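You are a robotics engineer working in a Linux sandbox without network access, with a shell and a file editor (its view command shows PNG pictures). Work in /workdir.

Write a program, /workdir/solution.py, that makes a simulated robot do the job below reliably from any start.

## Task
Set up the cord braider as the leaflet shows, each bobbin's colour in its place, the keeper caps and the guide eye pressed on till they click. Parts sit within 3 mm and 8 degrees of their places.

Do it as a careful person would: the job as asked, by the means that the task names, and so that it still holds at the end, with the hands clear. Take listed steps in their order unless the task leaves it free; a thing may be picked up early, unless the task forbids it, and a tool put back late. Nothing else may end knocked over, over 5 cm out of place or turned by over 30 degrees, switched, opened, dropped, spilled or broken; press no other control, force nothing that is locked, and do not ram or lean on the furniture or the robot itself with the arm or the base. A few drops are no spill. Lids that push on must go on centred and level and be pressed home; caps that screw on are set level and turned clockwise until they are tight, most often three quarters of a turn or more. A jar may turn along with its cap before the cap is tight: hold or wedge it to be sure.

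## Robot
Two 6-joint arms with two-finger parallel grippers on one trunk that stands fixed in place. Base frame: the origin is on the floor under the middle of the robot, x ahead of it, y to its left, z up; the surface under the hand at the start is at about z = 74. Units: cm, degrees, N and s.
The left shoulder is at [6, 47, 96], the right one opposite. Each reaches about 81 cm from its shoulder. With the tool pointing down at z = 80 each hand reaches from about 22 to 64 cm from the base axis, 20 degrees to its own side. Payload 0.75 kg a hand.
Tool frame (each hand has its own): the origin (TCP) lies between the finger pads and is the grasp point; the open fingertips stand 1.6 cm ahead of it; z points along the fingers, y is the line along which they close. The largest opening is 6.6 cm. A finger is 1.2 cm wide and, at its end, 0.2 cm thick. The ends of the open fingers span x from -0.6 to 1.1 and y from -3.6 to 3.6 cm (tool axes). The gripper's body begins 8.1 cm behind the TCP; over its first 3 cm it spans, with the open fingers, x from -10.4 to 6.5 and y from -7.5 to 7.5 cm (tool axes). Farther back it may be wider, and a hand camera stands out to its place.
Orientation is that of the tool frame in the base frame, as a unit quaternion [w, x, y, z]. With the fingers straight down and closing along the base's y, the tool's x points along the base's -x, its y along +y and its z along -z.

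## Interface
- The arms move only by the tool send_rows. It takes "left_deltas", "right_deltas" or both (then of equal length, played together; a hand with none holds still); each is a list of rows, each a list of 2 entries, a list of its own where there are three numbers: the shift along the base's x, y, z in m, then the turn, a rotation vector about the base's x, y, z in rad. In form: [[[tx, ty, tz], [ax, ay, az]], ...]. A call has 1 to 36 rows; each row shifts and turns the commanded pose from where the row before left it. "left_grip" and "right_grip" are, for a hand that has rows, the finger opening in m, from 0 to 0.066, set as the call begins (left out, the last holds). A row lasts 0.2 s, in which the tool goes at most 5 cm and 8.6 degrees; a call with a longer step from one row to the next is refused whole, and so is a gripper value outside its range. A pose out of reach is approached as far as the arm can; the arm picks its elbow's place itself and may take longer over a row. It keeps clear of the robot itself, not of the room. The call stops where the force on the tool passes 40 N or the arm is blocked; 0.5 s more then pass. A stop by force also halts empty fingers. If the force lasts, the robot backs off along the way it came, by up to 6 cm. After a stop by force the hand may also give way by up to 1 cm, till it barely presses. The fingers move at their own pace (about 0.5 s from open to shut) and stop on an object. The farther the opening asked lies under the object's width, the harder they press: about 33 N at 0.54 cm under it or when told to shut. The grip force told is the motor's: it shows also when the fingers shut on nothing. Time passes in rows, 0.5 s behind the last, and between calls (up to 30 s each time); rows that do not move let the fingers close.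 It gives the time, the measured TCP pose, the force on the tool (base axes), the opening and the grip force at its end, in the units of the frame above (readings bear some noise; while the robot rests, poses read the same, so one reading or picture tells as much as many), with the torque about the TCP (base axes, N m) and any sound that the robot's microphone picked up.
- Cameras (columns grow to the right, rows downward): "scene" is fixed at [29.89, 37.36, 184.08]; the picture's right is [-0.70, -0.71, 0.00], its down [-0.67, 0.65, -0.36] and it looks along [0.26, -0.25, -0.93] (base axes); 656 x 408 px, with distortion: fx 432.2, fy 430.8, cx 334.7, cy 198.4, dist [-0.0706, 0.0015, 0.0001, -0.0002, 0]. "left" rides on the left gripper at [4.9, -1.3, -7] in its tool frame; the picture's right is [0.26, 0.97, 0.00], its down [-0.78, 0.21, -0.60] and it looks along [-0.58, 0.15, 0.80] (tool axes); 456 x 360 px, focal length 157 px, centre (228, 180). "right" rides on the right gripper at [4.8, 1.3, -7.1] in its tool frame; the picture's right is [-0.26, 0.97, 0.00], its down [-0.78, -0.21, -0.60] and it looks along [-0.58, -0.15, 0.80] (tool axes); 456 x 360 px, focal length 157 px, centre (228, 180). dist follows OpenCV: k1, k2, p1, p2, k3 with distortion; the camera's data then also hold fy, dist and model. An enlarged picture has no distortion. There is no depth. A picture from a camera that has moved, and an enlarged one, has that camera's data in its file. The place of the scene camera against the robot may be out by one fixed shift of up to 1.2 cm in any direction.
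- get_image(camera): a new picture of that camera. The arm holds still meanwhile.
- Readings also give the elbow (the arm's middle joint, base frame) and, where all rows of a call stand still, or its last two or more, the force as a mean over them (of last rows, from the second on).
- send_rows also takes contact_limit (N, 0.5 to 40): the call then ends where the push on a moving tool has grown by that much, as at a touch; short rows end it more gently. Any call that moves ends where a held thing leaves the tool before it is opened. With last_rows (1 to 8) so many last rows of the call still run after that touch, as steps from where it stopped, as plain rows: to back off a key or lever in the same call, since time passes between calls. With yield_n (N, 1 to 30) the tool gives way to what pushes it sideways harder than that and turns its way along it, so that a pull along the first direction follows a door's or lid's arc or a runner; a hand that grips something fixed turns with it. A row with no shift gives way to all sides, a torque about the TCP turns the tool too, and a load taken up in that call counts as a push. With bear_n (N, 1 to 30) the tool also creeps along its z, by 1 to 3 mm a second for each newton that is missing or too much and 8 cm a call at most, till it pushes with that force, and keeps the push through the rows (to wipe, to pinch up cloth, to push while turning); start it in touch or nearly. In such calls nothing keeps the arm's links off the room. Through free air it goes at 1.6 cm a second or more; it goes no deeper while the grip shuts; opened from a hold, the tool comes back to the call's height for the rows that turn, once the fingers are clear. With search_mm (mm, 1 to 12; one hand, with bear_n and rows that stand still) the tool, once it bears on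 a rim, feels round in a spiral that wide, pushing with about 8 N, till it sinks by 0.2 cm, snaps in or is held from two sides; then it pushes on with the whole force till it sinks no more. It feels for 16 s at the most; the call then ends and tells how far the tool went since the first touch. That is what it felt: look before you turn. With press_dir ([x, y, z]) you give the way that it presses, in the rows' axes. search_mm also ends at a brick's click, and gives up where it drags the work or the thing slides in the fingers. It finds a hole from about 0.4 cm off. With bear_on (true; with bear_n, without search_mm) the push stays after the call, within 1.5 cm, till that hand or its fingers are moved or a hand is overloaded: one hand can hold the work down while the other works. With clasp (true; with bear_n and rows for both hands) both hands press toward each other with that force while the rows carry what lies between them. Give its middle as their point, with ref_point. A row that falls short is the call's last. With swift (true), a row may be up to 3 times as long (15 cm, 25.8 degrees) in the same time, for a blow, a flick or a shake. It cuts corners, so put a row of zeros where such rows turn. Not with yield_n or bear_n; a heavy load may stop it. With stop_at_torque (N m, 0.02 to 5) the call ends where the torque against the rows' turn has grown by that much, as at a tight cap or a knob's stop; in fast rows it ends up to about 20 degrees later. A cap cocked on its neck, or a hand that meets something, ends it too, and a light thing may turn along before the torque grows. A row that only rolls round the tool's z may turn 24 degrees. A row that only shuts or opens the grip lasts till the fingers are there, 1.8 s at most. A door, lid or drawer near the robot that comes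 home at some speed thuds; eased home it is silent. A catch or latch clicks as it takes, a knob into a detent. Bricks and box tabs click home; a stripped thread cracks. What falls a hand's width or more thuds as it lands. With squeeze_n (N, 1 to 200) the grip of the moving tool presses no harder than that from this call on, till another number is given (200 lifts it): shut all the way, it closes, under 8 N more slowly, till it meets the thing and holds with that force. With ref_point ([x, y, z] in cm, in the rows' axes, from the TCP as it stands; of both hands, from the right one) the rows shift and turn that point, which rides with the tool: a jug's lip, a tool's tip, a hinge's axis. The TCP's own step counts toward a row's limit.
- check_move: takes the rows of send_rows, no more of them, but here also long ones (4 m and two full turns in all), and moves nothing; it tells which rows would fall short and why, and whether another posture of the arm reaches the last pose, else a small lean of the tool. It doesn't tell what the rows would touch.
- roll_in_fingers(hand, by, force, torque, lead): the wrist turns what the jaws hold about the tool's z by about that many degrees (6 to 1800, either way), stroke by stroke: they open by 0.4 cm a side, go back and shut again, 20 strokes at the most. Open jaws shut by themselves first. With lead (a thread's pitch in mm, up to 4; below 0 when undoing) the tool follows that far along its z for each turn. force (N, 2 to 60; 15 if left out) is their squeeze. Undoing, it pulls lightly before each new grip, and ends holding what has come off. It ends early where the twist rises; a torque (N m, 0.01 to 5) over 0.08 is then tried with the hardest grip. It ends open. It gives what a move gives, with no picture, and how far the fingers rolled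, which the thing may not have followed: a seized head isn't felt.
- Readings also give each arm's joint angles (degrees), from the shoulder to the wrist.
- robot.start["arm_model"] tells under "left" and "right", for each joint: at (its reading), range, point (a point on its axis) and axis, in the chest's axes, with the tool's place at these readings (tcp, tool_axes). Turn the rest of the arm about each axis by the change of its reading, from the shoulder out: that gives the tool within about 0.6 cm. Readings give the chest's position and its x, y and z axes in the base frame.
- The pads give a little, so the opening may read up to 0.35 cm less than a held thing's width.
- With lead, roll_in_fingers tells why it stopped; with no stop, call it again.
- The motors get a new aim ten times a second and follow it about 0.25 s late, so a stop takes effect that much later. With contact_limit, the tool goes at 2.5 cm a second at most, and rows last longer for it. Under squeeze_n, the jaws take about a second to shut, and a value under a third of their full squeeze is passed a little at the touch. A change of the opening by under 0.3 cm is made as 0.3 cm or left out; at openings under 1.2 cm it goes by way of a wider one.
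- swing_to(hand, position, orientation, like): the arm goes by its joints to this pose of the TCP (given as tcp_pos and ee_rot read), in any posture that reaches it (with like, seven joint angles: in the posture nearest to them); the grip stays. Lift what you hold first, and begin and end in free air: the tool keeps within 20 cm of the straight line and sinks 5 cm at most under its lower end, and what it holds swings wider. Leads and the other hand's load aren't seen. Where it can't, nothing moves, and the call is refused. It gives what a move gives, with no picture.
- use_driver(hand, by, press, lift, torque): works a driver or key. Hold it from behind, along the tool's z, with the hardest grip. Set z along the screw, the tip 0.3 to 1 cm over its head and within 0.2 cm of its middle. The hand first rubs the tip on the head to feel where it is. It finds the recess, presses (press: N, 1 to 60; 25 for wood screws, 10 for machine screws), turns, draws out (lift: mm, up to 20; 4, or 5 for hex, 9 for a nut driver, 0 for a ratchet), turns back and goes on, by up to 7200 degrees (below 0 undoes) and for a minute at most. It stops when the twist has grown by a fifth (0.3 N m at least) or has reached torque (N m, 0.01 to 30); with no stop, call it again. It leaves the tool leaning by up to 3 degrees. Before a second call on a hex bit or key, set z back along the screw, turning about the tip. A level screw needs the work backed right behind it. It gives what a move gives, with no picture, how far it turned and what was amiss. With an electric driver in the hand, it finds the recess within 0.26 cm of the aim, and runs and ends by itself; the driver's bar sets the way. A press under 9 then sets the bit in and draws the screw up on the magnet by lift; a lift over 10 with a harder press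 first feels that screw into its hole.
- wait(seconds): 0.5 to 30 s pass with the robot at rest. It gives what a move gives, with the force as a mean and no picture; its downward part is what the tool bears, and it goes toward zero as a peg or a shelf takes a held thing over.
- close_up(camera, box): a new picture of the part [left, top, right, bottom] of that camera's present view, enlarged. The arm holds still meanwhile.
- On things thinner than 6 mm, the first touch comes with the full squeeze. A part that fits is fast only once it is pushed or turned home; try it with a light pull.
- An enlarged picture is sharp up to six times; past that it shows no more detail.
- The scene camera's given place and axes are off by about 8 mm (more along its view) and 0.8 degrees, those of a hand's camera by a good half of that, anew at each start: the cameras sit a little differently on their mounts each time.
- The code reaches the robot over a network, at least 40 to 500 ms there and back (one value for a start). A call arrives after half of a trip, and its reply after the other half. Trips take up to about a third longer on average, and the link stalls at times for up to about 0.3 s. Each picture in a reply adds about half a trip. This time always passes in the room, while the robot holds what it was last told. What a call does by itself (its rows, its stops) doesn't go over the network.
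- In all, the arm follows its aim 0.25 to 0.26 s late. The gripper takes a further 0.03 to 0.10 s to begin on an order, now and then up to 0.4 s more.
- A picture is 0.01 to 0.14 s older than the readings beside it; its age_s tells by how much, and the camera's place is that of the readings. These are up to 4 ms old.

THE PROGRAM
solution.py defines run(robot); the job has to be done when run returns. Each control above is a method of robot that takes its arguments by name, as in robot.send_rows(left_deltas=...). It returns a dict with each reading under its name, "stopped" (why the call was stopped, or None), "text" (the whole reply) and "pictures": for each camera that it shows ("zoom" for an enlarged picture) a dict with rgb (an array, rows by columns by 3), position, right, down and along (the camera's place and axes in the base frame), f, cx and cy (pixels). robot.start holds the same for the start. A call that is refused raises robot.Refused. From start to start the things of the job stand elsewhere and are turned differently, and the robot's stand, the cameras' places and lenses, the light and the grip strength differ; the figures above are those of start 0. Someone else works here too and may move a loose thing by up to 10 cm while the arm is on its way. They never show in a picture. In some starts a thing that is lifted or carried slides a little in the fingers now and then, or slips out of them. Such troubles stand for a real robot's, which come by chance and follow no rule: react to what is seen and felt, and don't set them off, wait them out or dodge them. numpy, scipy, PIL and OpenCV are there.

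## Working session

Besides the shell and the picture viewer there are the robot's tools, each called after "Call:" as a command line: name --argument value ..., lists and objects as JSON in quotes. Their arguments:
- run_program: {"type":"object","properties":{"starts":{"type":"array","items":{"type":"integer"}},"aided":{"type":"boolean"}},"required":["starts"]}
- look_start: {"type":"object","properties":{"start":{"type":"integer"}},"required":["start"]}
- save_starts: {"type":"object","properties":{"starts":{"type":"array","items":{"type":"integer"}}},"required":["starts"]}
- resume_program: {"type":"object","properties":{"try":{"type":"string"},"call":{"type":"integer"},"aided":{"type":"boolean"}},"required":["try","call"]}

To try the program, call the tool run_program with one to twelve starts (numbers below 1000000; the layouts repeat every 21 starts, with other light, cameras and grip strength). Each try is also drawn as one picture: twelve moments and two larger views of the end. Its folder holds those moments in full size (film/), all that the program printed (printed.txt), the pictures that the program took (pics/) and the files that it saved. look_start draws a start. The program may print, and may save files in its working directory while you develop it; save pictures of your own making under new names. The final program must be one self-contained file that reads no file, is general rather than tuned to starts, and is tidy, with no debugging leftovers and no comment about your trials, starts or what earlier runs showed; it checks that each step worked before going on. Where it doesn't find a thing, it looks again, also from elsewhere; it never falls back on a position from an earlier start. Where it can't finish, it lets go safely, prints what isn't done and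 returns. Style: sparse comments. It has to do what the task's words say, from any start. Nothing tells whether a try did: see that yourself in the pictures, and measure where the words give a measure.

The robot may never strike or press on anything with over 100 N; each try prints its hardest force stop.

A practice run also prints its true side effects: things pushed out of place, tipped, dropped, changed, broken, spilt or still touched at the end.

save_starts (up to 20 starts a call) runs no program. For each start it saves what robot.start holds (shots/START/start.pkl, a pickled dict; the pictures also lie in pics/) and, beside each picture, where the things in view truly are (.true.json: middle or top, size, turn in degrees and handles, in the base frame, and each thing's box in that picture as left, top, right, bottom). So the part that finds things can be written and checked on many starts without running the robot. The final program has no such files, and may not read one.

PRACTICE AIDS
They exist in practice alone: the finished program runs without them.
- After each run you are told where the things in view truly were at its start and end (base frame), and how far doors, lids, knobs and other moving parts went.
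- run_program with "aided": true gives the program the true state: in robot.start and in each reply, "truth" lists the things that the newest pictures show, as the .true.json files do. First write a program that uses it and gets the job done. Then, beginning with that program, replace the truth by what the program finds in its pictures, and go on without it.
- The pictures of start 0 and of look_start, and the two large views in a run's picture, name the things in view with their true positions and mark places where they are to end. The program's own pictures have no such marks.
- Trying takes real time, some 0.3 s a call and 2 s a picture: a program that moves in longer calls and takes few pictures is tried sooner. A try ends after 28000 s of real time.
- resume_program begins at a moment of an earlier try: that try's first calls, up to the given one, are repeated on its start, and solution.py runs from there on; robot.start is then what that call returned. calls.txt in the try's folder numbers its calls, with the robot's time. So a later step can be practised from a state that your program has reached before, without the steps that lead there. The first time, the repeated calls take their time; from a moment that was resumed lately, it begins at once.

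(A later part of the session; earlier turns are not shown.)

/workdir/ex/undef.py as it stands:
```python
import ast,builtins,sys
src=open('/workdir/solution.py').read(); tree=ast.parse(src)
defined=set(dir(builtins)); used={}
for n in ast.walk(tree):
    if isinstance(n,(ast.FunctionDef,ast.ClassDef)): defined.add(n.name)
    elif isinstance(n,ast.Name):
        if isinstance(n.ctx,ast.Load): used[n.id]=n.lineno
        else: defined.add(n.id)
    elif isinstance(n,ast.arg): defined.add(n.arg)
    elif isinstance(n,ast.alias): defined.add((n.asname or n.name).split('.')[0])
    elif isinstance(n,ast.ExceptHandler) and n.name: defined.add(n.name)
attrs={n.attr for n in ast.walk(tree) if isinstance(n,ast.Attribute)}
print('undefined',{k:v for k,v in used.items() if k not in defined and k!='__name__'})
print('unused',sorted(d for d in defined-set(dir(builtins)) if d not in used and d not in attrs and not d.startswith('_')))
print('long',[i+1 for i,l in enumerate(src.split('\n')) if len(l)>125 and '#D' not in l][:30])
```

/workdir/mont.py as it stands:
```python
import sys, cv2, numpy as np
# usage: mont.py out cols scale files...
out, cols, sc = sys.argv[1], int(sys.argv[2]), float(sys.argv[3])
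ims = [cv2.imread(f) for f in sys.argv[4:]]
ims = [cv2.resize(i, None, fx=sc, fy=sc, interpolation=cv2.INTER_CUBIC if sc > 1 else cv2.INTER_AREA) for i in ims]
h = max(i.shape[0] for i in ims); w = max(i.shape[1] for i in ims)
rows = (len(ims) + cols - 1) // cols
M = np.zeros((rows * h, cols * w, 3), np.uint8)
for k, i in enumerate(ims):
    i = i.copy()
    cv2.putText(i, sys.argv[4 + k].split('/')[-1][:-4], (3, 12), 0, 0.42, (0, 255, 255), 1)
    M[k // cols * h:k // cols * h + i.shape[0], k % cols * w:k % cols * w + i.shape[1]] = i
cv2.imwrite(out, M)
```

Call:
run_program --starts '[294,295,296,297,298,299,300,302,303,343]'

```text
start 294: the program ran to its end; ended at 1832 s after 810 calls; force stops 0; side effects: none; picture: runs/049_start294/film.png
truly, at the start (base frame, cm): bobbin carrier middle [35.1, 13.9, 78.7], turned -79.0 degrees; red cord bobbin middle [49.1, -26.9, 76.6], turned 27.0 degrees; bobbin carrier middle [36.2, 28.6, 75.2], turned 150.0 degrees; gold cord bobbin middle [53.5, -36.1, 76.6], turned 138.0 degrees; bobbin carrier middle [63.7, 27.2, 78.7], turned 129.0 degrees; red cord bobbin middle [35.4, -31.9, 76.6], turned 72.0 degrees; bobbin carrier middle [56.3, 30.8, 78.7], turned -125.0 degrees; blue cord bobbin middle [54.9, -8.4, 76.6], turned -37.0 degrees; guide arch middle [65.6, 48.3, 81.4], turned -105.0 degrees; hand crank middle [65.7, -17.1, 78.5], turned -92.0 degrees; keeper cap middle [38.9, -17.5, 74.7], turned -159.0 degrees; keeper cap middle [59.0, -26.9, 74.7], turned 148.0 degrees; keeper cap middle [45.0, -16.9, 74.7], turned -137.0 degrees; keeper cap middle [34.6, -15.3, 74.7], turned -28.0 degrees; ceramic guide eye middle [52.4, -17.6, 74.9], turned 32.0 degrees; carrier holder middle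 [38.6, 42.1, 75.1], turned -78.0 degrees
truly, at the end (base frame, cm): bobbin carrier middle [49.5, 12.6, 81.8], turned -120.0 degrees; red cord bobbin middle [58.3, 12.6, 82.8], turned 118.0 degrees; bobbin carrier middle [58.3, 12.6, 81.8], turned 19.0 degrees; gold cord bobbin middle [49.4, 12.7, 82.8], turned -92.0 degrees; bobbin carrier middle [58.3, 21.4, 81.8], turned 82.0 degrees; red cord bobbin middle [49.5, 21.5, 82.8], turned 52.0 degrees; bobbin carrier middle [49.5, 21.4, 81.8], turned -25.0 degrees; blue cord bobbin middle [58.3, 21.5, 82.8], turned 61.0 degrees; guide arch middle [53.9, 17.0, 85.5], turned 90.0 degrees; hand crank middle [51.5, 0.6, 80.4], turned 180.0 degrees; keeper cap middle [58.3, 12.6, 86.2], turned -98.0 degrees; keeper cap middle [49.5, 12.6, 86.2], turned -167.0 degrees; keeper cap middle [49.5, 21.4, 86.2], turned -78.0 degrees; ceramic guide eye middle [53.9, 17.0, 92.4], turned 31.0 degrees; carrier holder middle [38.6, 42.1, 75.1], turned -78.0 degrees
The braider is set up.

start 295: the program ran to its end; ended at 1519 s after 627 calls; force stops 0; side effects: none; picture: runs/049_start295/film.png
truly, at the start (base frame, cm): bobbin carrier middle [28.1, 22.7, 78.7], turned 159.0 degrees; red cord bobbin middle [38.1, -11.1, 76.6], turned 151.0 degrees; bobbin carrier middle [43.0, 7.2, 78.7], turned -18.0 degrees; gold cord bobbin middle [35.2, 2.7, 76.6], turned -8.0 degrees; bobbin carrier middle [55.3, 23.0, 78.7], turned 68.0 degrees; red cord bobbin middle [45.9, -20.2, 76.6], turned 108.0 degrees; bobbin carrier middle [37.8, 35.1, 78.7], turned 128.0 degrees; blue cord bobbin middle [44.5, -38.2, 76.6], turned -21.0 degrees; guide arch middle [66.6, 32.0, 81.4], turned -74.0 degrees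; hand crank middle [58.4, -26.8, 78.5], turned -69.0 degrees; keeper cap middle [58.9, -47.8, 74.7], turned 47.0 degrees; keeper cap middle [28.5, -25.5, 74.7], turned 55.0 degrees; keeper cap middle [39.2, -31.9, 74.7], turned -165.0 degrees; keeper cap middle [66.0, -23.2, 74.7], turned -91.0 degrees; ceramic guide eye middle [64.5, -10.0, 74.9], turned -73.0 degrees
truly, at the end (base frame, cm): bobbin carrier middle [49.5, 11.4, 81.8], turned -139.0 degrees; red cord bobbin middle [49.4, 11.4, 82.8], turned 151.0 degrees; bobbin carrier middle [58.3, 11.4, 81.8], turned -46.0 degrees; gold cord bobbin middle [49.6, 2.6, 82.8], turned 22.0 degrees; bobbin carrier middle [58.3, 2.6, 81.8], turned 84.0 degrees; red cord bobbin middle [58.4, 2.6, 82.8], turned 28.0 degrees; bobbin carrier middle [49.5, 2.6, 81.8], turned 142.0 degrees; blue cord bobbin middle [58.3, 11.3, 82.8], turned 91.0 degrees; guide arch middle [53.9, 7.0, 85.5], turned -90.0 degrees; hand crank middle [51.5, -9.4, 80.4], turned -180.0 degrees; keeper cap middle [58.3, 2.6, 86.2], turned 178.0 degrees; keeper cap middle [58.3, 11.4, 86.2], turned 79.0 degrees; keeper cap middle [49.5, 11.4, 86.2], turned -74.0 degrees; keeper cap middle [49.5, 2.6, 86.2], turned -53.0 degrees; ceramic guide eye middle [53.9, 7.0, 92.4], turned -35.0 degrees
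The braider is set up.

start 296: the program ran to its end; ended at 1264 s after 527 calls; force stops 0; side effects: none; picture: runs/049_start296/film.png
truly, at the start (base frame, cm): bobbin carrier middle [38.6, 13.4, 78.7], turned -134.0 degrees; red cord bobbin middle [31.3, -27.7, 76.6], turned 133.0 degrees; bobbin carrier middle [63.2, 0.2, 78.7], turned 110.0 degrees; gold cord bobbin middle [38.4, -38.0, 76.6], turned -170.0 degrees; bobbin carrier middle [34.7, -6.4, 78.7], turned 122.0 degrees; red cord bobbin middle [41.6, -27.3, 76.6], turned -151.0 degrees; bobbin carrier middle [38.4, 36.7, 78.7], turned -58.0 degrees; blue cord bobbin middle [37.8, -49.0, 76.6], turned 159.0 degrees; guide arch middle [61.6, 27.2, 81.4], turned -108.0 degrees; hand crank middle [56.9, -35.2, 78.5], turned -94.0 degrees; keeper cap middle [66.1, -18.5, 74.7], turned -92.0 degrees; keeper cap middle [50.2, -56.1, 74.7], turned 38.0 degrees; keeper cap middle [47.8, -37.8, 74.7], turned -84.0 degrees; keeper cap middle [61.7, -23.4, 74.7], turned -67.0 degrees; ceramic guide eye middle [62.9, -10.1, 74.9], turned -155.0 degrees; carrier holder middle [45.2, 24.0, 75.1], turned -90.0 degrees
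truly, at the end (base frame, cm): bobbin carrier middle [53.3, 1.4, 81.8], turned -89.0 degrees; red cord bobbin middle [44.6, 1.4, 82.8], turned 84.0 degrees; bobbin carrier middle [53.3, -7.4, 81.8], turned 83.0 degrees; gold cord bobbin middle [44.4, -7.4, 82.8], turned -120.0 degrees; bobbin carrier middle [44.5, -7.4, 81.8], turned -168.0 degrees; red cord bobbin middle [53.2, -7.5, 82.8], turned 178.0 degrees; bobbin carrier middle [44.5, 1.4, 81.8], turned -142.0 degrees; blue cord bobbin middle [53.3, 1.4, 82.8], turned 128.0 degrees; guide arch middle [48.9, -3.0, 85.5], turned -90.0 degrees; hand crank middle [46.5, -19.4, 80.4], turned 180.0 degrees; keeper cap middle [53.3, 1.4, 86.2], turned -62.0 degrees; keeper cap middle [44.5, -7.4, 86.2], turned 89.0 degrees; keeper cap middle [44.5, 1.4, 86.2], turned -83.0 degrees; keeper cap middle [53.3, -7.4, 86.2], turned -41.0 degrees; ceramic guide eye middle [48.9, -3.0, 92.4], turned -124.0 degrees
Setback: the keeper cap is not where it was.
The braider is set up.

start 297: the program ran to its end; ended at 1852 s after 762 calls; force stops 0; side effects: none; picture: runs/049_start297/film.png
truly, at the start (base frame, cm): bobbin carrier middle [64.2, 16.6, 78.7], turned -153.0 degrees; red cord bobbin middle [22.1, -24.9, 76.6], turned 52.0 degrees; bobbin carrier middle [29.1, 40.8, 78.7], turned 100.0 degrees; gold cord bobbin middle [67.9, -38.5, 76.6], turned -144.0 degrees; bobbin carrier middle [68.5, 25.4, 78.7], turned -52.0 degrees; red cord bobbin middle [39.7, -46.5, 76.6], turned -3.0 degrees; bobbin carrier middle [46.2, 18.3, 78.7], turned -89.0 degrees; blue cord bobbin middle [27.4, -14.3, 76.6], turned 130.0 degrees; guide arch middle [58.5, 31.8, 81.4], turned -92.0 degrees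; hand crank middle [55.2, -35.2, 78.5], turned -97.0 degrees; keeper cap middle [45.6, -20.3, 74.7], turned 22.0 degrees; keeper cap middle [44.1, -25.4, 74.7], turned -4.0 degrees; keeper cap middle [65.0, -10.9, 74.7], turned 46.0 degrees; ceramic guide eye middle [32.2, -1.9, 74.9], turned -27.0 degrees; crank holder middle [55.3, -34.1, 75.8], turned -97.0 degrees
truly, at the end (base frame, cm): bobbin carrier middle [44.5, -2.4, 81.8], turned 150.0 degrees; red cord bobbin middle [53.3, -2.3, 82.8], turned -66.0 degrees; bobbin carrier middle [53.3, 6.4, 81.8], turned -59.0 degrees; gold cord bobbin middle [44.5, -2.3, 82.8], turned -85.0 degrees; bobbin carrier middle [44.5, 6.4, 81.8], turned -31.0 degrees; red cord bobbin middle [44.5, 6.5, 82.8], turned -24.0 degrees; bobbin carrier middle [53.3, -2.4, 81.8], turned -68.0 degrees; blue cord bobbin middle [53.4, 6.4, 82.8], turned 170.0 degrees; guide arch middle [48.9, 2.0, 85.5], turned -90.0 degrees; hand crank middle [46.5, -14.3, 80.4], turned -180.0 degrees; keeper cap middle [53.3, 6.4, 86.2], turned 65.0 degrees; keeper cap middle [44.5, -2.4, 86.2], turned 43.0 degrees; keeper cap middle [53.3, -2.4, 86.2], turned -33.0 degrees; keeper cap middle [44.5, 6.4, 86.2], turned 55.0 degrees; ceramic guide eye middle [48.9, 2.0, 92.4], turned -6.0 degrees
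Setback: the carrier is not to be found.
The braider is set up.

start 298: the program ran to its end; ended at 1315 s after 565 calls; force stops 0; side effects: none; picture: runs/049_start298/film.png
truly, at the start (base frame, cm): bobbin carrier middle [36.5, 42.0, 78.7], turned 105.0 degrees; red cord bobbin middle [63.7, -42.1, 76.6], turned 27.0 degrees; bobbin carrier middle [67.1, 35.4, 78.7], turned 65.0 degrees; gold cord bobbin middle [63.9, -24.7, 76.6], turned -148.0 degrees; bobbin carrier middle [24.8, 7.6, 78.7], turned -138.0 degrees; red cord bobbin middle [72.7, -28.1, 76.6], turned -33.0 degrees; bobbin carrier middle [32.1, 4.3, 78.7], turned -129.0 degrees; blue cord bobbin middle [33.5, -14.6, 76.6], turned 167.0 degrees; guide arch middle [56.9, 27.8, 81.4], turned -93.0 degrees; hand crank middle [52.6, -31.1, 78.5], turned -100.0 degrees; keeper cap middle [41.8, -37.9, 74.7], turned -87.0 degrees; keeper cap middle [38.6, -25.0, 74.7], turned -1.0 degrees; keeper cap middle [39.0, -20.6, 74.7], turned 136.0 degrees; keeper cap middle [41.6, -48.6, 74.7], turned 92.0 degrees; ceramic guide eye middle [43.5, -11.0, 75.9], turned 150.0 degrees; crank holder middle [52.8, -30.0, 75.8], turned -100.0 degrees
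truly, at the end (base frame, cm): bobbin carrier middle [44.5, 6.3, 81.8], turned 17.0 degrees; red cord bobbin middle [53.3, -2.4, 82.8], turned 67.0 degrees; bobbin carrier middle [53.3, 6.4, 81.8], turned 65.0 degrees; gold cord bobbin middle [44.4, -2.4, 82.8], turned -68.0 degrees; bobbin carrier middle [53.3, -2.4, 81.8], turned 144.0 degrees; red cord bobbin middle [44.6, 6.4, 82.8], turned -2.0 degrees; bobbin carrier middle [44.5, -2.4, 81.8], turned -146.0 degrees; blue cord bobbin middle [53.3, 6.4, 82.8], turned -163.0 degrees; guide arch middle [48.9, 2.0, 85.5], turned -90.0 degrees; hand crank middle [46.5, -14.4, 80.4], turned -180.0 degrees; keeper cap middle [53.3, 6.4, 86.2], turned 53.0 degrees; keeper cap middle [44.5, 6.3, 86.2], turned -41.0 degrees; keeper cap middle [53.3, -2.4, 86.2], turned 86.0 degrees; keeper cap middle [44.5, -2.4, 86.2], turned 93.0 degrees; ceramic guide eye middle [48.9, 2.0, 92.4], turned 91.0 degrees
The braider is set up.

start 299: the program ran to its end; ended at 1664 s after 711 calls; force stops 0; side effects: none; picture: runs/049_start299/film.png
truly, at the start (base frame, cm): bobbin carrier middle [35.7, 11.7, 78.7], turned -39.0 degrees; red cord bobbin middle [39.1, -16.9, 76.6], turned 92.0 degrees; bobbin carrier middle [62.2, 17.9, 78.7], turned 103.0 degrees; gold cord bobbin middle [44.3, -23.9, 76.6], turned -87.0 degrees; bobbin carrier middle [30.7, 26.3, 78.7], turned 167.0 degrees; red cord bobbin middle [31.2, -8.0, 76.6], turned -151.0 degrees; bobbin carrier middle [27.7, 38.2, 78.7], turned -111.0 degrees; blue cord bobbin middle [64.3, 5.4, 76.6], turned -118.0 degrees; guide arch middle [62.1, 37.2, 81.4], turned -93.0 degrees; hand crank middle [63.4, -8.5, 78.5], turned -99.0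 degrees; keeper cap middle [28.8, 0.3, 74.7], turned -166.0 degrees; keeper cap middle [38.4, -25.9, 74.7], turned 15.0 degrees; keeper cap middle [47.8, -40.0, 74.7], turned -73.0 degrees; keeper cap middle [57.0, -20.4, 74.7], turned 2.0 degrees; ceramic guide eye middle [62.7, -22.2, 74.9], turned -20.0 degrees; carrier holder middle [45.2, 39.0, 75.1], turned -90.0 degrees
truly, at the end (base frame, cm): bobbin carrier middle [53.3, 16.4, 81.8], turned -79.0 degrees; red cord bobbin middle [44.5, 16.4, 82.8], turned 150.0 degrees; bobbin carrier middle [53.3, 7.7, 81.8], turned 85.0 degrees; gold cord bobbin middle [44.5, 7.7, 82.8], turned -117.0 degrees; bobbin carrier middle [44.5, 16.4, 81.8], turned -111.0 degrees; red cord bobbin middle [53.3, 7.7, 82.8], turned -101.0 degrees; bobbin carrier middle [44.5, 7.7, 81.8], turned -135.0 degrees; blue cord bobbin middle [53.3, 16.5, 82.8], turned -157.0 degrees; guide arch middle [48.9, 12.1, 85.5], turned -90.0 degrees; hand crank middle [46.5, -4.4, 80.4], turned -180.0 degrees; keeper cap middle [53.3, 16.4, 86.2], turned -165.0 degrees; keeper cap middle [53.3, 7.7, 86.2], turned 106.0 degrees; keeper cap middle [44.5, 16.4, 86.2], turned -51.0 degrees; keeper cap middle [44.5, 7.7, 86.2], turned -4.0 degrees; ceramic guide eye middle [48.9, 12.1, 92.4], turned -29.0 degrees; carrier holder middle [45.2, 39.0, 75.1], turned -90.0 degrees
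Setback: the keeper cap slipped out of the fingers.
The braider is set up.

start 300: the program ran to its end; ended at 1535 s after 610 calls; force stops 0; side effects: none; picture: runs/049_start300/film.png
truly, at the start (base frame, cm): bobbin carrier middle [34.1, 26.8, 78.7], turned -5.0 degrees; red cord bobbin middle [33.7, -14.4, 76.6], turned -76.0 degrees; bobbin carrier middle [37.0, 8.2, 78.7], turned -141.0 degrees; gold cord bobbin middle [50.4, -21.1, 76.6], turned 65.0 degrees; bobbin carrier middle [30.8, 13.6, 78.7], turned 7.0 degrees; red cord bobbin middle [41.3, -14.6, 76.6], turned 171.0 degrees; bobbin carrier middle [45.0, 50.3, 78.7], turned 128.0 degrees; blue cord bobbin middle [63.6, -13.1, 76.6], turned -141.0 degrees; guide arch middle [62.2, 38.0, 81.4], turned -67.0 degrees; hand crank middle [62.8, -29.5, 78.5], turned -105.0 degrees; keeper cap middle [34.7, -6.7, 74.7], turned 106.0 degrees; keeper cap middle [24.8, -22.4, 74.7], turned -1.0 degrees; keeper cap middle [49.4, -28.2, 74.7], turned -10.0 degrees; keeper cap middle [51.5, -44.6, 74.7], turned 137.0 degrees; ceramic guide eye middle [59.1, -4.2, 74.9], turned 43.0 degrees; carrier holder middle [45.2, 34.0, 75.1], turned -90.0 degrees
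truly, at the end (base frame, cm): bobbin carrier middle [44.5, 11.4, 81.8], turned 65.0 degrees; red cord bobbin middle [44.6, 11.3, 82.8], turned -26.0 degrees; bobbin carrier middle [53.3, 2.6, 81.8], turned 170.0 degrees; gold cord bobbin middle [44.4, 2.5, 82.8], turned 65.0 degrees; bobbin carrier middle [44.5, 2.6, 81.8], turned 19.0 degrees; red cord bobbin middle [53.3, 2.5, 82.8], turned 100.0 degrees; bobbin carrier middle [53.3, 11.4, 81.8], turned 68.0 degrees; blue cord bobbin middle [53.2, 11.5, 82.8], turned -151.0 degrees; guide arch middle [48.9, 7.0, 85.5], turned -90.0 degrees; hand crank middle [46.5, -9.4, 80.4], turned 180.0 degrees; keeper cap middle [53.3, 11.4, 86.2], turned 124.0 degrees; keeper cap middle [44.5, 11.4, 86.2], turned 107.0 degrees; keeper cap middle [53.3, 2.6, 86.2], turned 78.0 degrees; keeper cap middle [44.5, 2.6, 86.2], turned -145.0 degrees; ceramic guide eye middle [48.9, 7.0, 92.4], turned -178.0 degrees
Setback: the keeper cap is not where it was.
The braider is set up.

start 302: the program ran to its end; ended at 1451 s after 559 calls; force stops 0; side effects: none; picture: runs/049_start302/film.png
truly, at the start (base frame, cm): bobbin carrier middle [53.0, 43.6, 78.7], turned 91.0 degrees; red cord bobbin middle [70.5, -31.3, 76.6], turned 120.0 degrees; bobbin carrier middle [27.6, 10.1, 78.7], turned -152.0 degrees; gold cord bobbin middle [31.2, -14.6, 76.6], turned -51.0 degrees; bobbin carrier middle [35.0, 7.4, 78.7], turned -66.0 degrees; red cord bobbin middle [42.4, -23.4, 76.6], turned -86.0 degrees; bobbin carrier middle [47.3, 15.8, 78.7], turned -112.0 degrees; blue cord bobbin middle [28.2, -7.6, 76.6], turned -157.0 degrees; guide arch middle [60.2, 27.4, 81.4], turned -112.0 degrees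; hand crank middle [54.3, -31.9, 78.5], turned -106.0 degrees; keeper cap middle [67.4, -37.6, 74.7], turned -157.0 degrees; keeper cap middle [67.0, -22.8, 74.7], turned -8.0 degrees; keeper cap middle [66.4, -12.6, 74.7], turned -127.0 degrees; keeper cap middle [34.1, -22.2, 74.7], turned -172.0 degrees; ceramic guide eye middle [36.0, -25.8, 74.9], turned 157.0 degrees; carrier holder middle [45.2, 29.0, 75.1], turned -90.0 degrees
truly, at the end (base frame, cm): bobbin carrier middle [53.3, 6.4, 81.8], turned 22.0 degrees; red cord bobbin middle [44.6, 6.5, 82.8], turned 131.0 degrees; bobbin carrier middle [44.5, -2.4, 81.8], turned -119.0 degrees; gold cord bobbin middle [44.5, -2.4, 82.8], turned -50.0 degrees; bobbin carrier middle [53.3, -2.4, 81.8], turned -105.0 degrees; red cord bobbin middle [53.3, -2.4, 82.8], turned -36.0 degrees; bobbin carrier middle [44.5, 6.4, 81.8], turned -12.0 degrees; blue cord bobbin middle [53.4, 6.5, 82.8], turned -97.0 degrees; guide arch middle [48.9, 2.0, 85.5], turned 90.0 degrees; hand crank middle [46.5, -14.4, 80.4], turned 180.0 degrees; keeper cap middle [53.3, -2.4, 86.2], turned -138.0 degrees; keeper cap middle [44.5, 6.4, 86.2], turned 24.0 degrees; keeper cap middle [53.3, 6.4, 86.2], turned -127.0 degrees; keeper cap middle [44.5, -2.4, 86.2], turned 150.0 degrees; ceramic guide eye middle [48.9, 2.0, 92.4], turned -124.0 degrees
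Setback: the carrier slipped out of the fingers.
The braider is set up.

start 303: the program ran to its end; ended at 1568 s after 645 calls; force stops 0; side effects: none; picture: runs/049_start303/film.png
truly, at the start (base frame, cm): bobbin carrier middle [25.9, 46.0, 78.7], turned 70.0 degrees; red cord bobbin middle [40.4, -39.5, 76.6], turned -92.0 degrees; bobbin carrier middle [26.8, 21.1, 78.7], turned -159.0 degrees; gold cord bobbin middle [60.5, 14.4, 76.6], turned -48.0 degrees; bobbin carrier middle [47.5, 50.3, 75.2], turned -11.0 degrees; red cord bobbin middle [31.8, 5.5, 76.6], turned 97.0 degrees; bobbin carrier middle [34.4, 15.9, 78.7], turned -49.0 degrees; blue cord bobbin middle [33.4, -8.3, 76.6], turned 13.0 degrees; guide arch middle [58.5, 36.1, 81.4], turned -104.0 degrees; hand crank middle [58.1, -20.0, 78.5], turned -103.0 degrees; keeper cap middle [38.5, -34.0, 74.7], turned 117.0 degrees; keeper cap middle [61.0, -32.7, 74.7], turned -121.0 degrees; keeper cap middle [30.6, -17.1, 74.7], turned 32.0 degrees; keeper cap middle [47.6, -36.0, 74.7], turned -108.0 degrees; ceramic guide eye middle [52.4, -2.6, 75.9], turned 62.0 degrees; carrier holder middle [43.5, 37.6, 75.1], turned -94.0 degrees
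truly, at the end (base frame, cm): bobbin carrier middle [44.5, 16.4, 81.8], turned 80.0 degrees; red cord bobbin middle [53.2, 7.7, 82.8], turned -33.0 degrees; gold cord bobbin middle [44.5, 7.5, 82.8], turned -129.0 degrees; bobbin carrier middle [53.3, 7.6, 81.8], turned -25.0 degrees; red cord bobbin middle [44.4, 16.5, 82.8], turned 106.0 degrees; bobbin carrier middle [44.5, 7.6, 81.8], turned -60.0 degrees; blue cord bobbin middle [53.3, 16.3, 82.8], turned 82.0 degrees; guide arch middle [48.9, 12.0, 85.5], turned 90.0 degrees; hand crank middle [46.5, -4.4, 80.4], turned 180.0 degrees; keeper cap middle [44.5, 16.4, 86.2], turned -175.0 degrees; keeper cap middle [44.5, 7.6, 86.2], turned -51.0 degrees; keeper cap middle [53.3, 16.4, 86.2], turned 74.0 degrees; keeper cap middle [53.3, 7.6, 86.2], turned -10.0 degrees; ceramic guide eye middle [48.9, 12.0, 92.4], turned -136.0 degrees; carrier holder middle [43.5, 37.6, 75.1], turned -94.0 degrees
The braider is set up.

start 343: the program ran to its end; ended at 1509 s after 654 calls; force stops 0; side effects: none; picture: runs/049_start343/film.png
truly, at the start (base frame, cm): bobbin carrier middle [29.5, 21.4, 78.7], turned 146.0 degrees; red cord bobbin middle [65.7, 2.7, 76.6], turned 10.0 degrees; bobbin carrier middle [33.1, 38.3, 78.7], turned 170.0 degrees; gold cord bobbin middle [32.3, 5.3, 76.6], turned 80.0 degrees; bobbin carrier middle [50.3, 27.0, 78.7], turned 151.0 degrees; red cord bobbin middle [65.8, -31.4, 76.6], turned 126.0 degrees; bobbin carrier middle [63.2, 23.8, 78.7], turned -141.0 degrees; blue cord bobbin middle [48.4, -35.2, 76.6], turned 7.0 degrees; guide arch middle [58.2, 41.8, 81.4], turned -91.0 degrees; hand crank middle [54.8, -22.5, 78.5], turned -87.0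 degrees; keeper cap middle [61.5, -9.3, 74.7], turned 106.0 degrees; keeper cap middle [45.8, -22.5, 74.7], turned 1.0 degrees; keeper cap middle [36.7, -20.1, 74.7], turned 71.0 degrees; keeper cap middle [32.9, -5.0, 74.7], turned 17.0 degrees; ceramic guide eye middle [62.1, 8.8, 74.9], turned -9.0 degrees; carrier holder middle [45.2, 39.0, 75.1], turned -90.0 degrees
truly, at the end (base frame, cm): bobbin carrier middle [44.4, 16.4, 81.8], turned 136.0 degrees; red cord bobbin middle [44.4, 16.4, 82.8], turned -60.0 degrees; bobbin carrier middle [53.3, 16.4, 81.8], turned 149.0 degrees; gold cord bobbin middle [44.4, 7.6, 82.8], turned 78.0 degrees; bobbin carrier middle [44.5, 7.6, 81.8], turned -131.0 degrees; red cord bobbin middle [53.3, 7.7, 82.8], turned 86.0 degrees; bobbin carrier middle [53.3, 7.6, 81.8], turned 178.0 degrees; blue cord bobbin middle [53.2, 16.5, 82.8], turned 66.0 degrees; guide arch middle [48.9, 12.0, 85.5], turned -90.0 degrees; hand crank middle [46.5, -4.4, 80.4], turned 180.0 degrees; keeper cap middle [44.5, 7.6, 86.2], turned 156.0 degrees; keeper cap middle [44.4, 16.4, 86.2], turned 80.0 degrees; keeper cap middle [53.3, 7.6, 86.2], turned 164.0 degrees; keeper cap middle [53.3, 16.4, 86.2], turned 12.0 degrees; ceramic guide eye middle [48.9, 12.0, 92.4], turned -70.0 degrees; carrier holder middle [45.2, 39.0, 75.1], turned -90.0 degrees
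The braider is set up.
```

```bash
cd /workdir; cmp solution.py ex/final_048.py && echo same; for s in 294 303; do echo == $s; cat runs/049_start$s/printed.txt | tail -8; ls runs/049_start$s/pics | tail -6; done; for d in runs/048_start* runs/049_start*; do echo $d $(ls $d/pics/*_zoom.png | tail -1); done
```

```text
same
== 294
The braider is set up.
846_zoom.json
846_zoom.png
847_zoom.json
847_zoom.png
849_zoom.json
849_zoom.png
== 303
The braider is set up.
683_zoom.json
683_zoom.png
684_zoom.json
684_zoom.png
687_zoom.json
687_zoom.png
runs/048_start283 runs/048_start283/pics/651_zoom.png
runs/048_start284 runs/048_start284/pics/630_zoom.png
runs/048_start286 runs/048_start286/pics/598_zoom.png
runs/048_start287 runs/048_start287/pics/672_zoom.png
runs/048_start288 runs/048_start288/pics/730_zoom.png
runs/048_start289 runs/048_start289/pics/629_zoom.png
runs/048_start290 runs/048_start290/pics/668_zoom.png
runs/048_start291 runs/048_start291/pics/543_zoom.png
runs/048_start292 runs/048_start292/pics/687_zoom.png
runs/048_start293 runs/048_start293/pics/644_zoom.png
runs/048_start306 runs/048_start306/pics/671_zoom.png
runs/049_start294 runs/049_start294/pics/849_zoom.png
runs/049_start295 runs/049_start295/pics/671_zoom.png
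runs/049_start296 runs/049_start296/pics/568_zoom.png
runs/049_start297 runs/049_start297/pics/806_zoom.png
runs/049_start298 runs/049_start298/pics/601_zoom.png
runs/049_start299 runs/049_start299/pics/754_zoom.png
runs/049_start300 runs/049_start300/pics/650_zoom.png
runs/049_start302 runs/049_start302/pics/600_zoom.png
runs/049_start303 runs/049_start303/pics/687_zoom.png
runs/049_start343 runs/049_start343/pics/700_zoom.png
```

View /workdir/runs/049_start294/film.png

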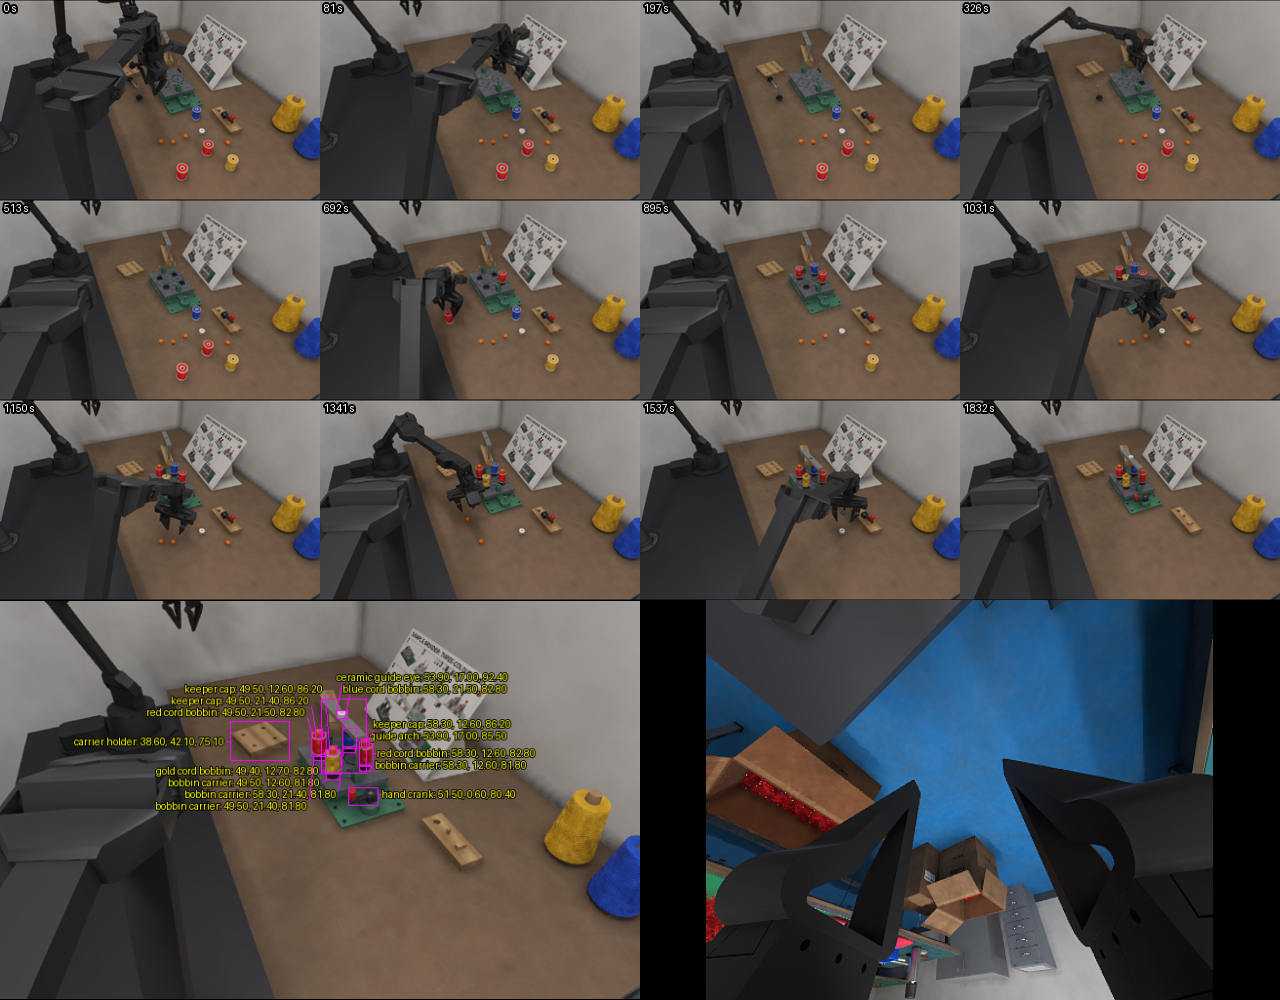

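```bash
cd /workdir; python mont.py m.png 3 0.9 $(ls runs/049_start294/pics/*_zoom.png | tail -6); python - <<'E'
import cv2,glob
ims=[]
import numpy as np
for d in sorted(glob.glob('runs/048_start*')+glob.glob('runs/049_start*')):
    f=sorted(glob.glob(d+'/pics/*_zoom.png'))[-1]
    i=cv2.imread(f); print(f,i.shape)
E
grep -n -i "click" runs/049_start294/calls.txt | tail; tail -25 runs/049_start294/calls.txt | cut -c1-200
```

```text
runs/048_start283/pics/651_zoom.png (412, 656, 3)
runs/048_start284/pics/630_zoom.png (412, 656, 3)
runs/048_start286/pics/598_zoom.png (412, 656, 3)
runs/048_start287/pics/672_zoom.png (412, 656, 3)
runs/048_start288/pics/730_zoom.png (412, 656, 3)
runs/048_start289/pics/629_zoom.png (412, 656, 3)
runs/048_start290/pics/668_zoom.png (412, 656, 3)
runs/048_start291/pics/543_zoom.png (412, 656, 3)
runs/048_start292/pics/687_zoom.png (412, 656, 3)
runs/048_start293/pics/644_zoom.png (412, 656, 3)
runs/048_start306/pics/671_zoom.png (412, 656, 3)
runs/049_start294/pics/849_zoom.png (412, 656, 3)
runs/049_start295/pics/671_zoom.png (412, 656, 3)
runs/049_start296/pics/568_zoom.png (412, 656, 3)
runs/049_start297/pics/806_zoom.png (412, 656, 3)
runs/049_start298/pics/601_zoom.png (412, 656, 3)
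runs/049_start299/pics/754_zoom.png (412, 656, 3)
runs/049_start300/pics/650_zoom.png (412, 656, 3)
runs/049_start302/pics/600_zoom.png (412, 656, 3)
runs/049_start303/pics/687_zoom.png (412, 656, 3)
runs/049_start343/pics/700_zoom.png (412, 656, 3)
786 1786.9 s close_up
787 1791.6 s send_rows
788 1793.4 s send_rows
789 1794.6 s send_rows
790 1796.1 s send_rows
791 1797.3 s send_rows
792 1799.1 s send_rows
793 1802.3 s send_rows
794 1802.5 s close_up
795 1802.8 s close_up
796 1807.9 s send_rows
797 1809.6 s send_rows
798 1811.2 s send_rows
799 1812.4 s send_rows
800 1813.6 s send_rows
801 1815.1 s send_rows
802 1816.5 s send_rows
803 1818.3 s send_rows
804 1819.7 s send_rows
805 1821.2 s send_rows
806 1824.5 s send_rows
807 1824.6 s close_up
808 1825.0 s close_up
809 1832.0 s send_rows
810 1832.1 s close_up
```

View /workdir/m.png

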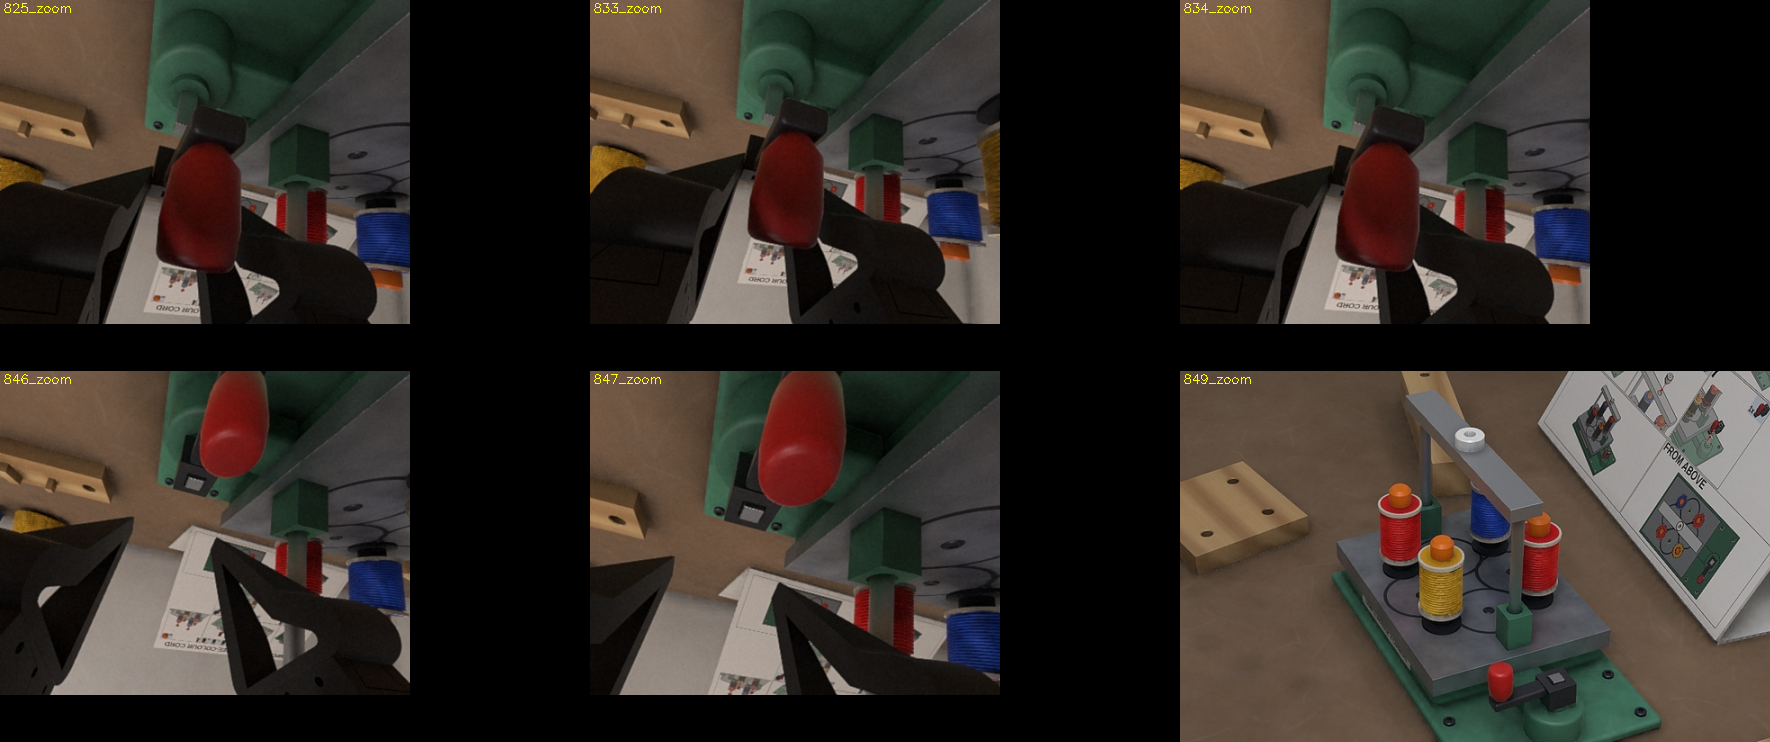

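```bash
cd /workdir; python - <<'E'
import cv2,glob
import numpy as np
ims=[]
for d in sorted(glob.glob('runs/048_start*')+glob.glob('runs/049_start*')):
    f=sorted(glob.glob(d+'/pics/*_zoom.png'))[-1]
    i=cv2.imread(f)[:,100:540].copy()
    i=cv2.resize(i,None,fx=0.75,fy=0.75,interpolation=cv2.INTER_AREA)
    cv2.putText(i,d.split('start')[1],(3,18),0,0.6,(0,255,255),2)
    ims.append(i)
while len(ims)%6: ims.append(np.zeros_like(ims[0]))
M=np.vstack([np.hstack(ims[k:k+6]) for k in range(0,len(ims),6)])
cv2.imwrite('m.png',M); print(M.shape)
E
for d in runs/048_start* runs/049_start*; do echo "$d: $(cat $d/printed.txt | tr '\n' '|')"; cmp -s $d/solution.py solution.py || echo DIFFERENT; done; python ex/undef.py; grep -n -E "open\(|imwrite|imread|pickle|truth|np\.load|np\.save" solution.py; grep -c '#' solution.py
```

```text
(1236, 1980, 3)
runs/048_start283: Setback: the crank slipped out of the fingers.|The braider is set up.|
runs/048_start284: The braider is set up.|
runs/048_start286: Setback: the red bobbin is not where it was.|The braider is set up.|
runs/048_start287: Setback: the blue bobbin is not where it was.|The braider is set up.|
runs/048_start288: Setback: the gold bobbin is not where it was.|The braider is set up.|
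runs/048_start289: Setback: the carrier slipped out of the fingers.|The braider is set up.|
runs/048_start290: Setback: the red bobbin is not where it was.|The braider is set up.|
runs/048_start291: The braider is set up.|
runs/048_start292: The braider is set up.|
runs/048_start293: The braider is set up.|
runs/048_start306: The braider is set up.|
runs/049_start294: The braider is set up.|
runs/049_start295: The braider is set up.|
runs/049_start296: Setback: the keeper cap is not where it was.|The braider is set up.|
runs/049_start297: Setback: the carrier is not to be found.|The braider is set up.|
runs/049_start298: The braider is set up.|
runs/049_start299: Setback: the keeper cap slipped out of the fingers.|The braider is set up.|
runs/049_start300: Setback: the keeper cap is not where it was.|The braider is set up.|
runs/049_start302: Setback: the carrier slipped out of the fingers.|The braider is set up.|
runs/049_start303: The braider is set up.|
runs/049_start343: The braider is set up.|
undefined {}
unused ['run']
long []
18
```

View /workdir/m.png

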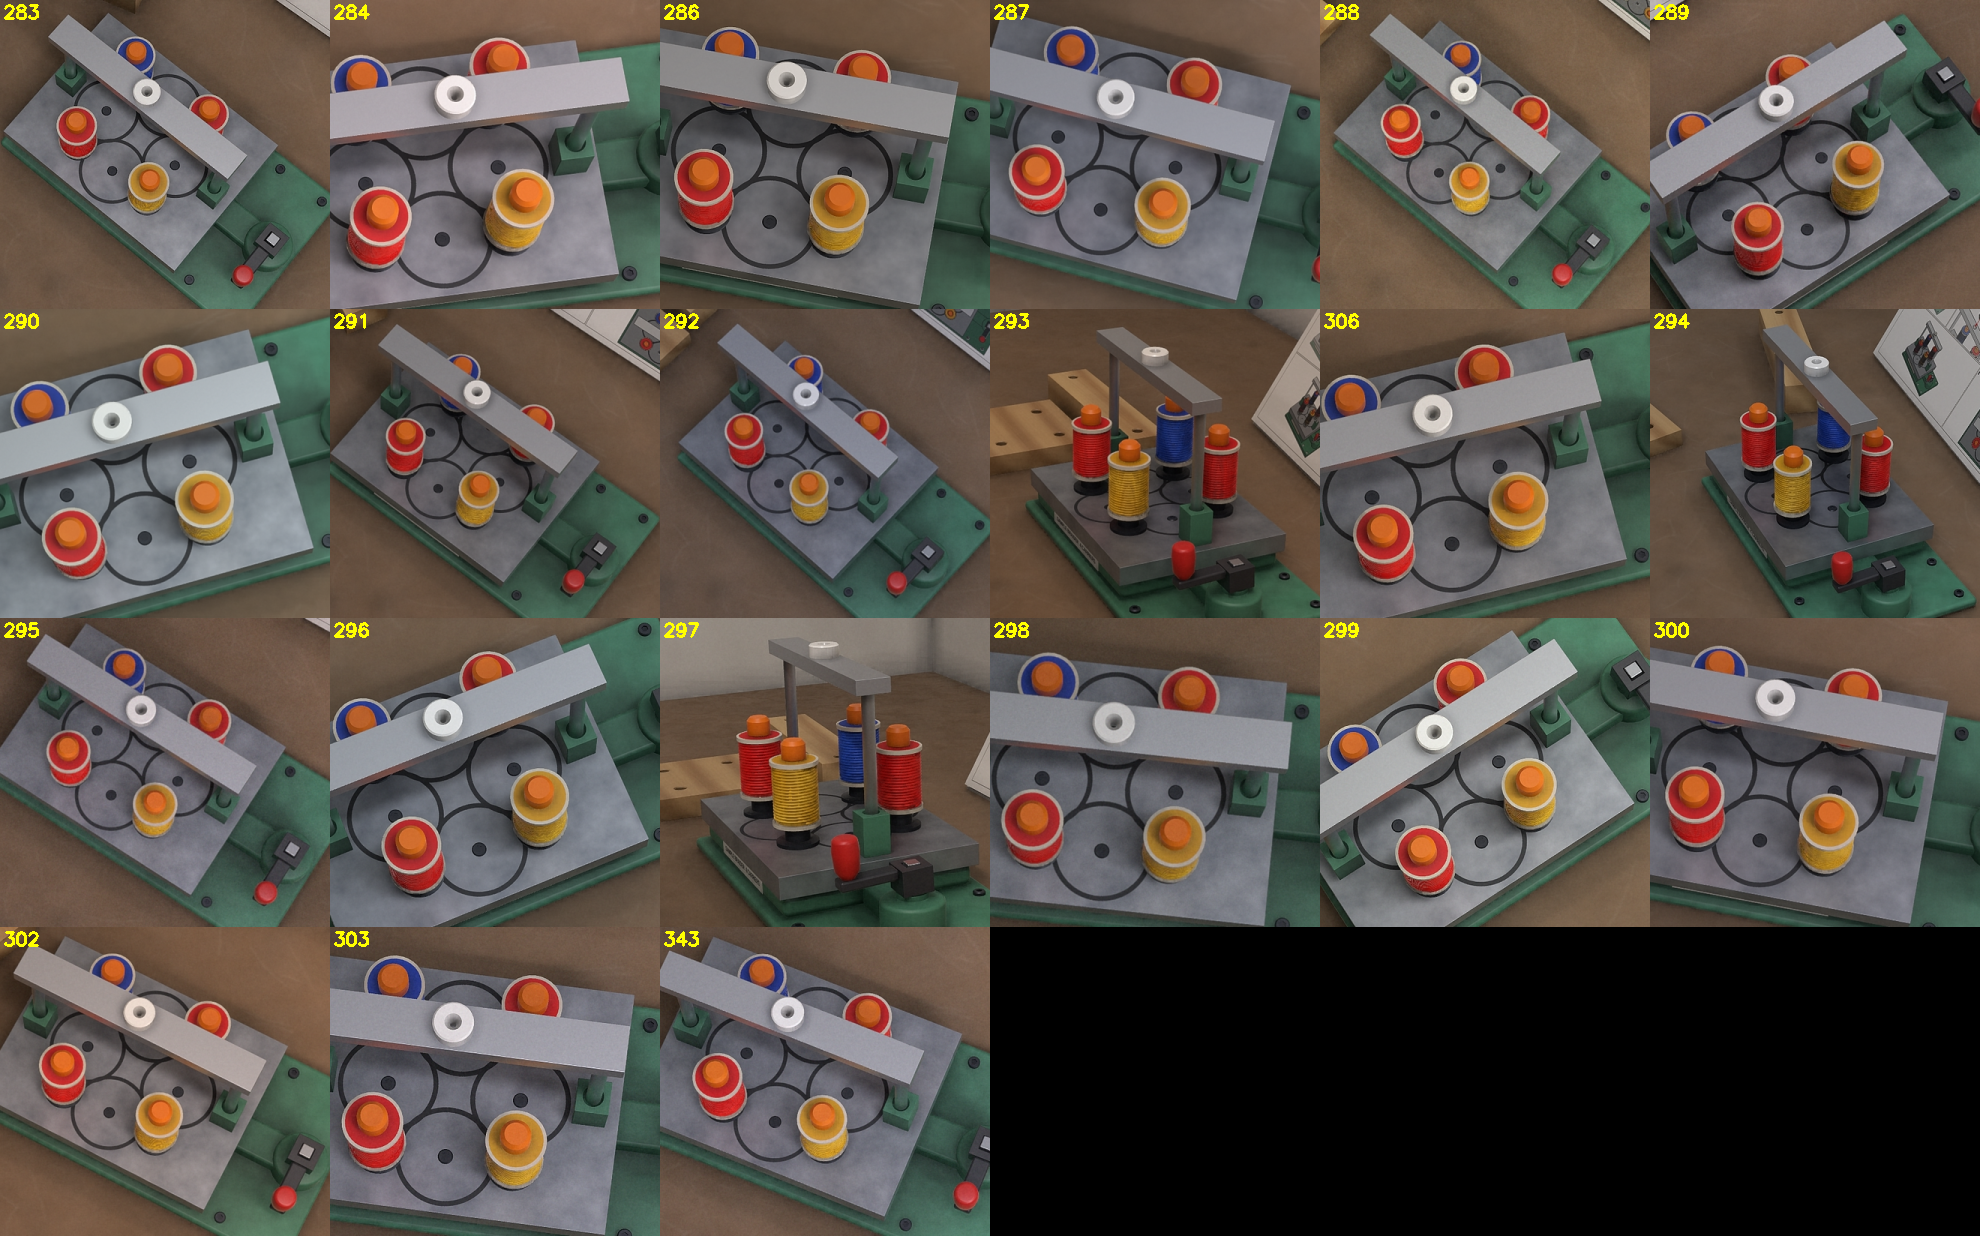

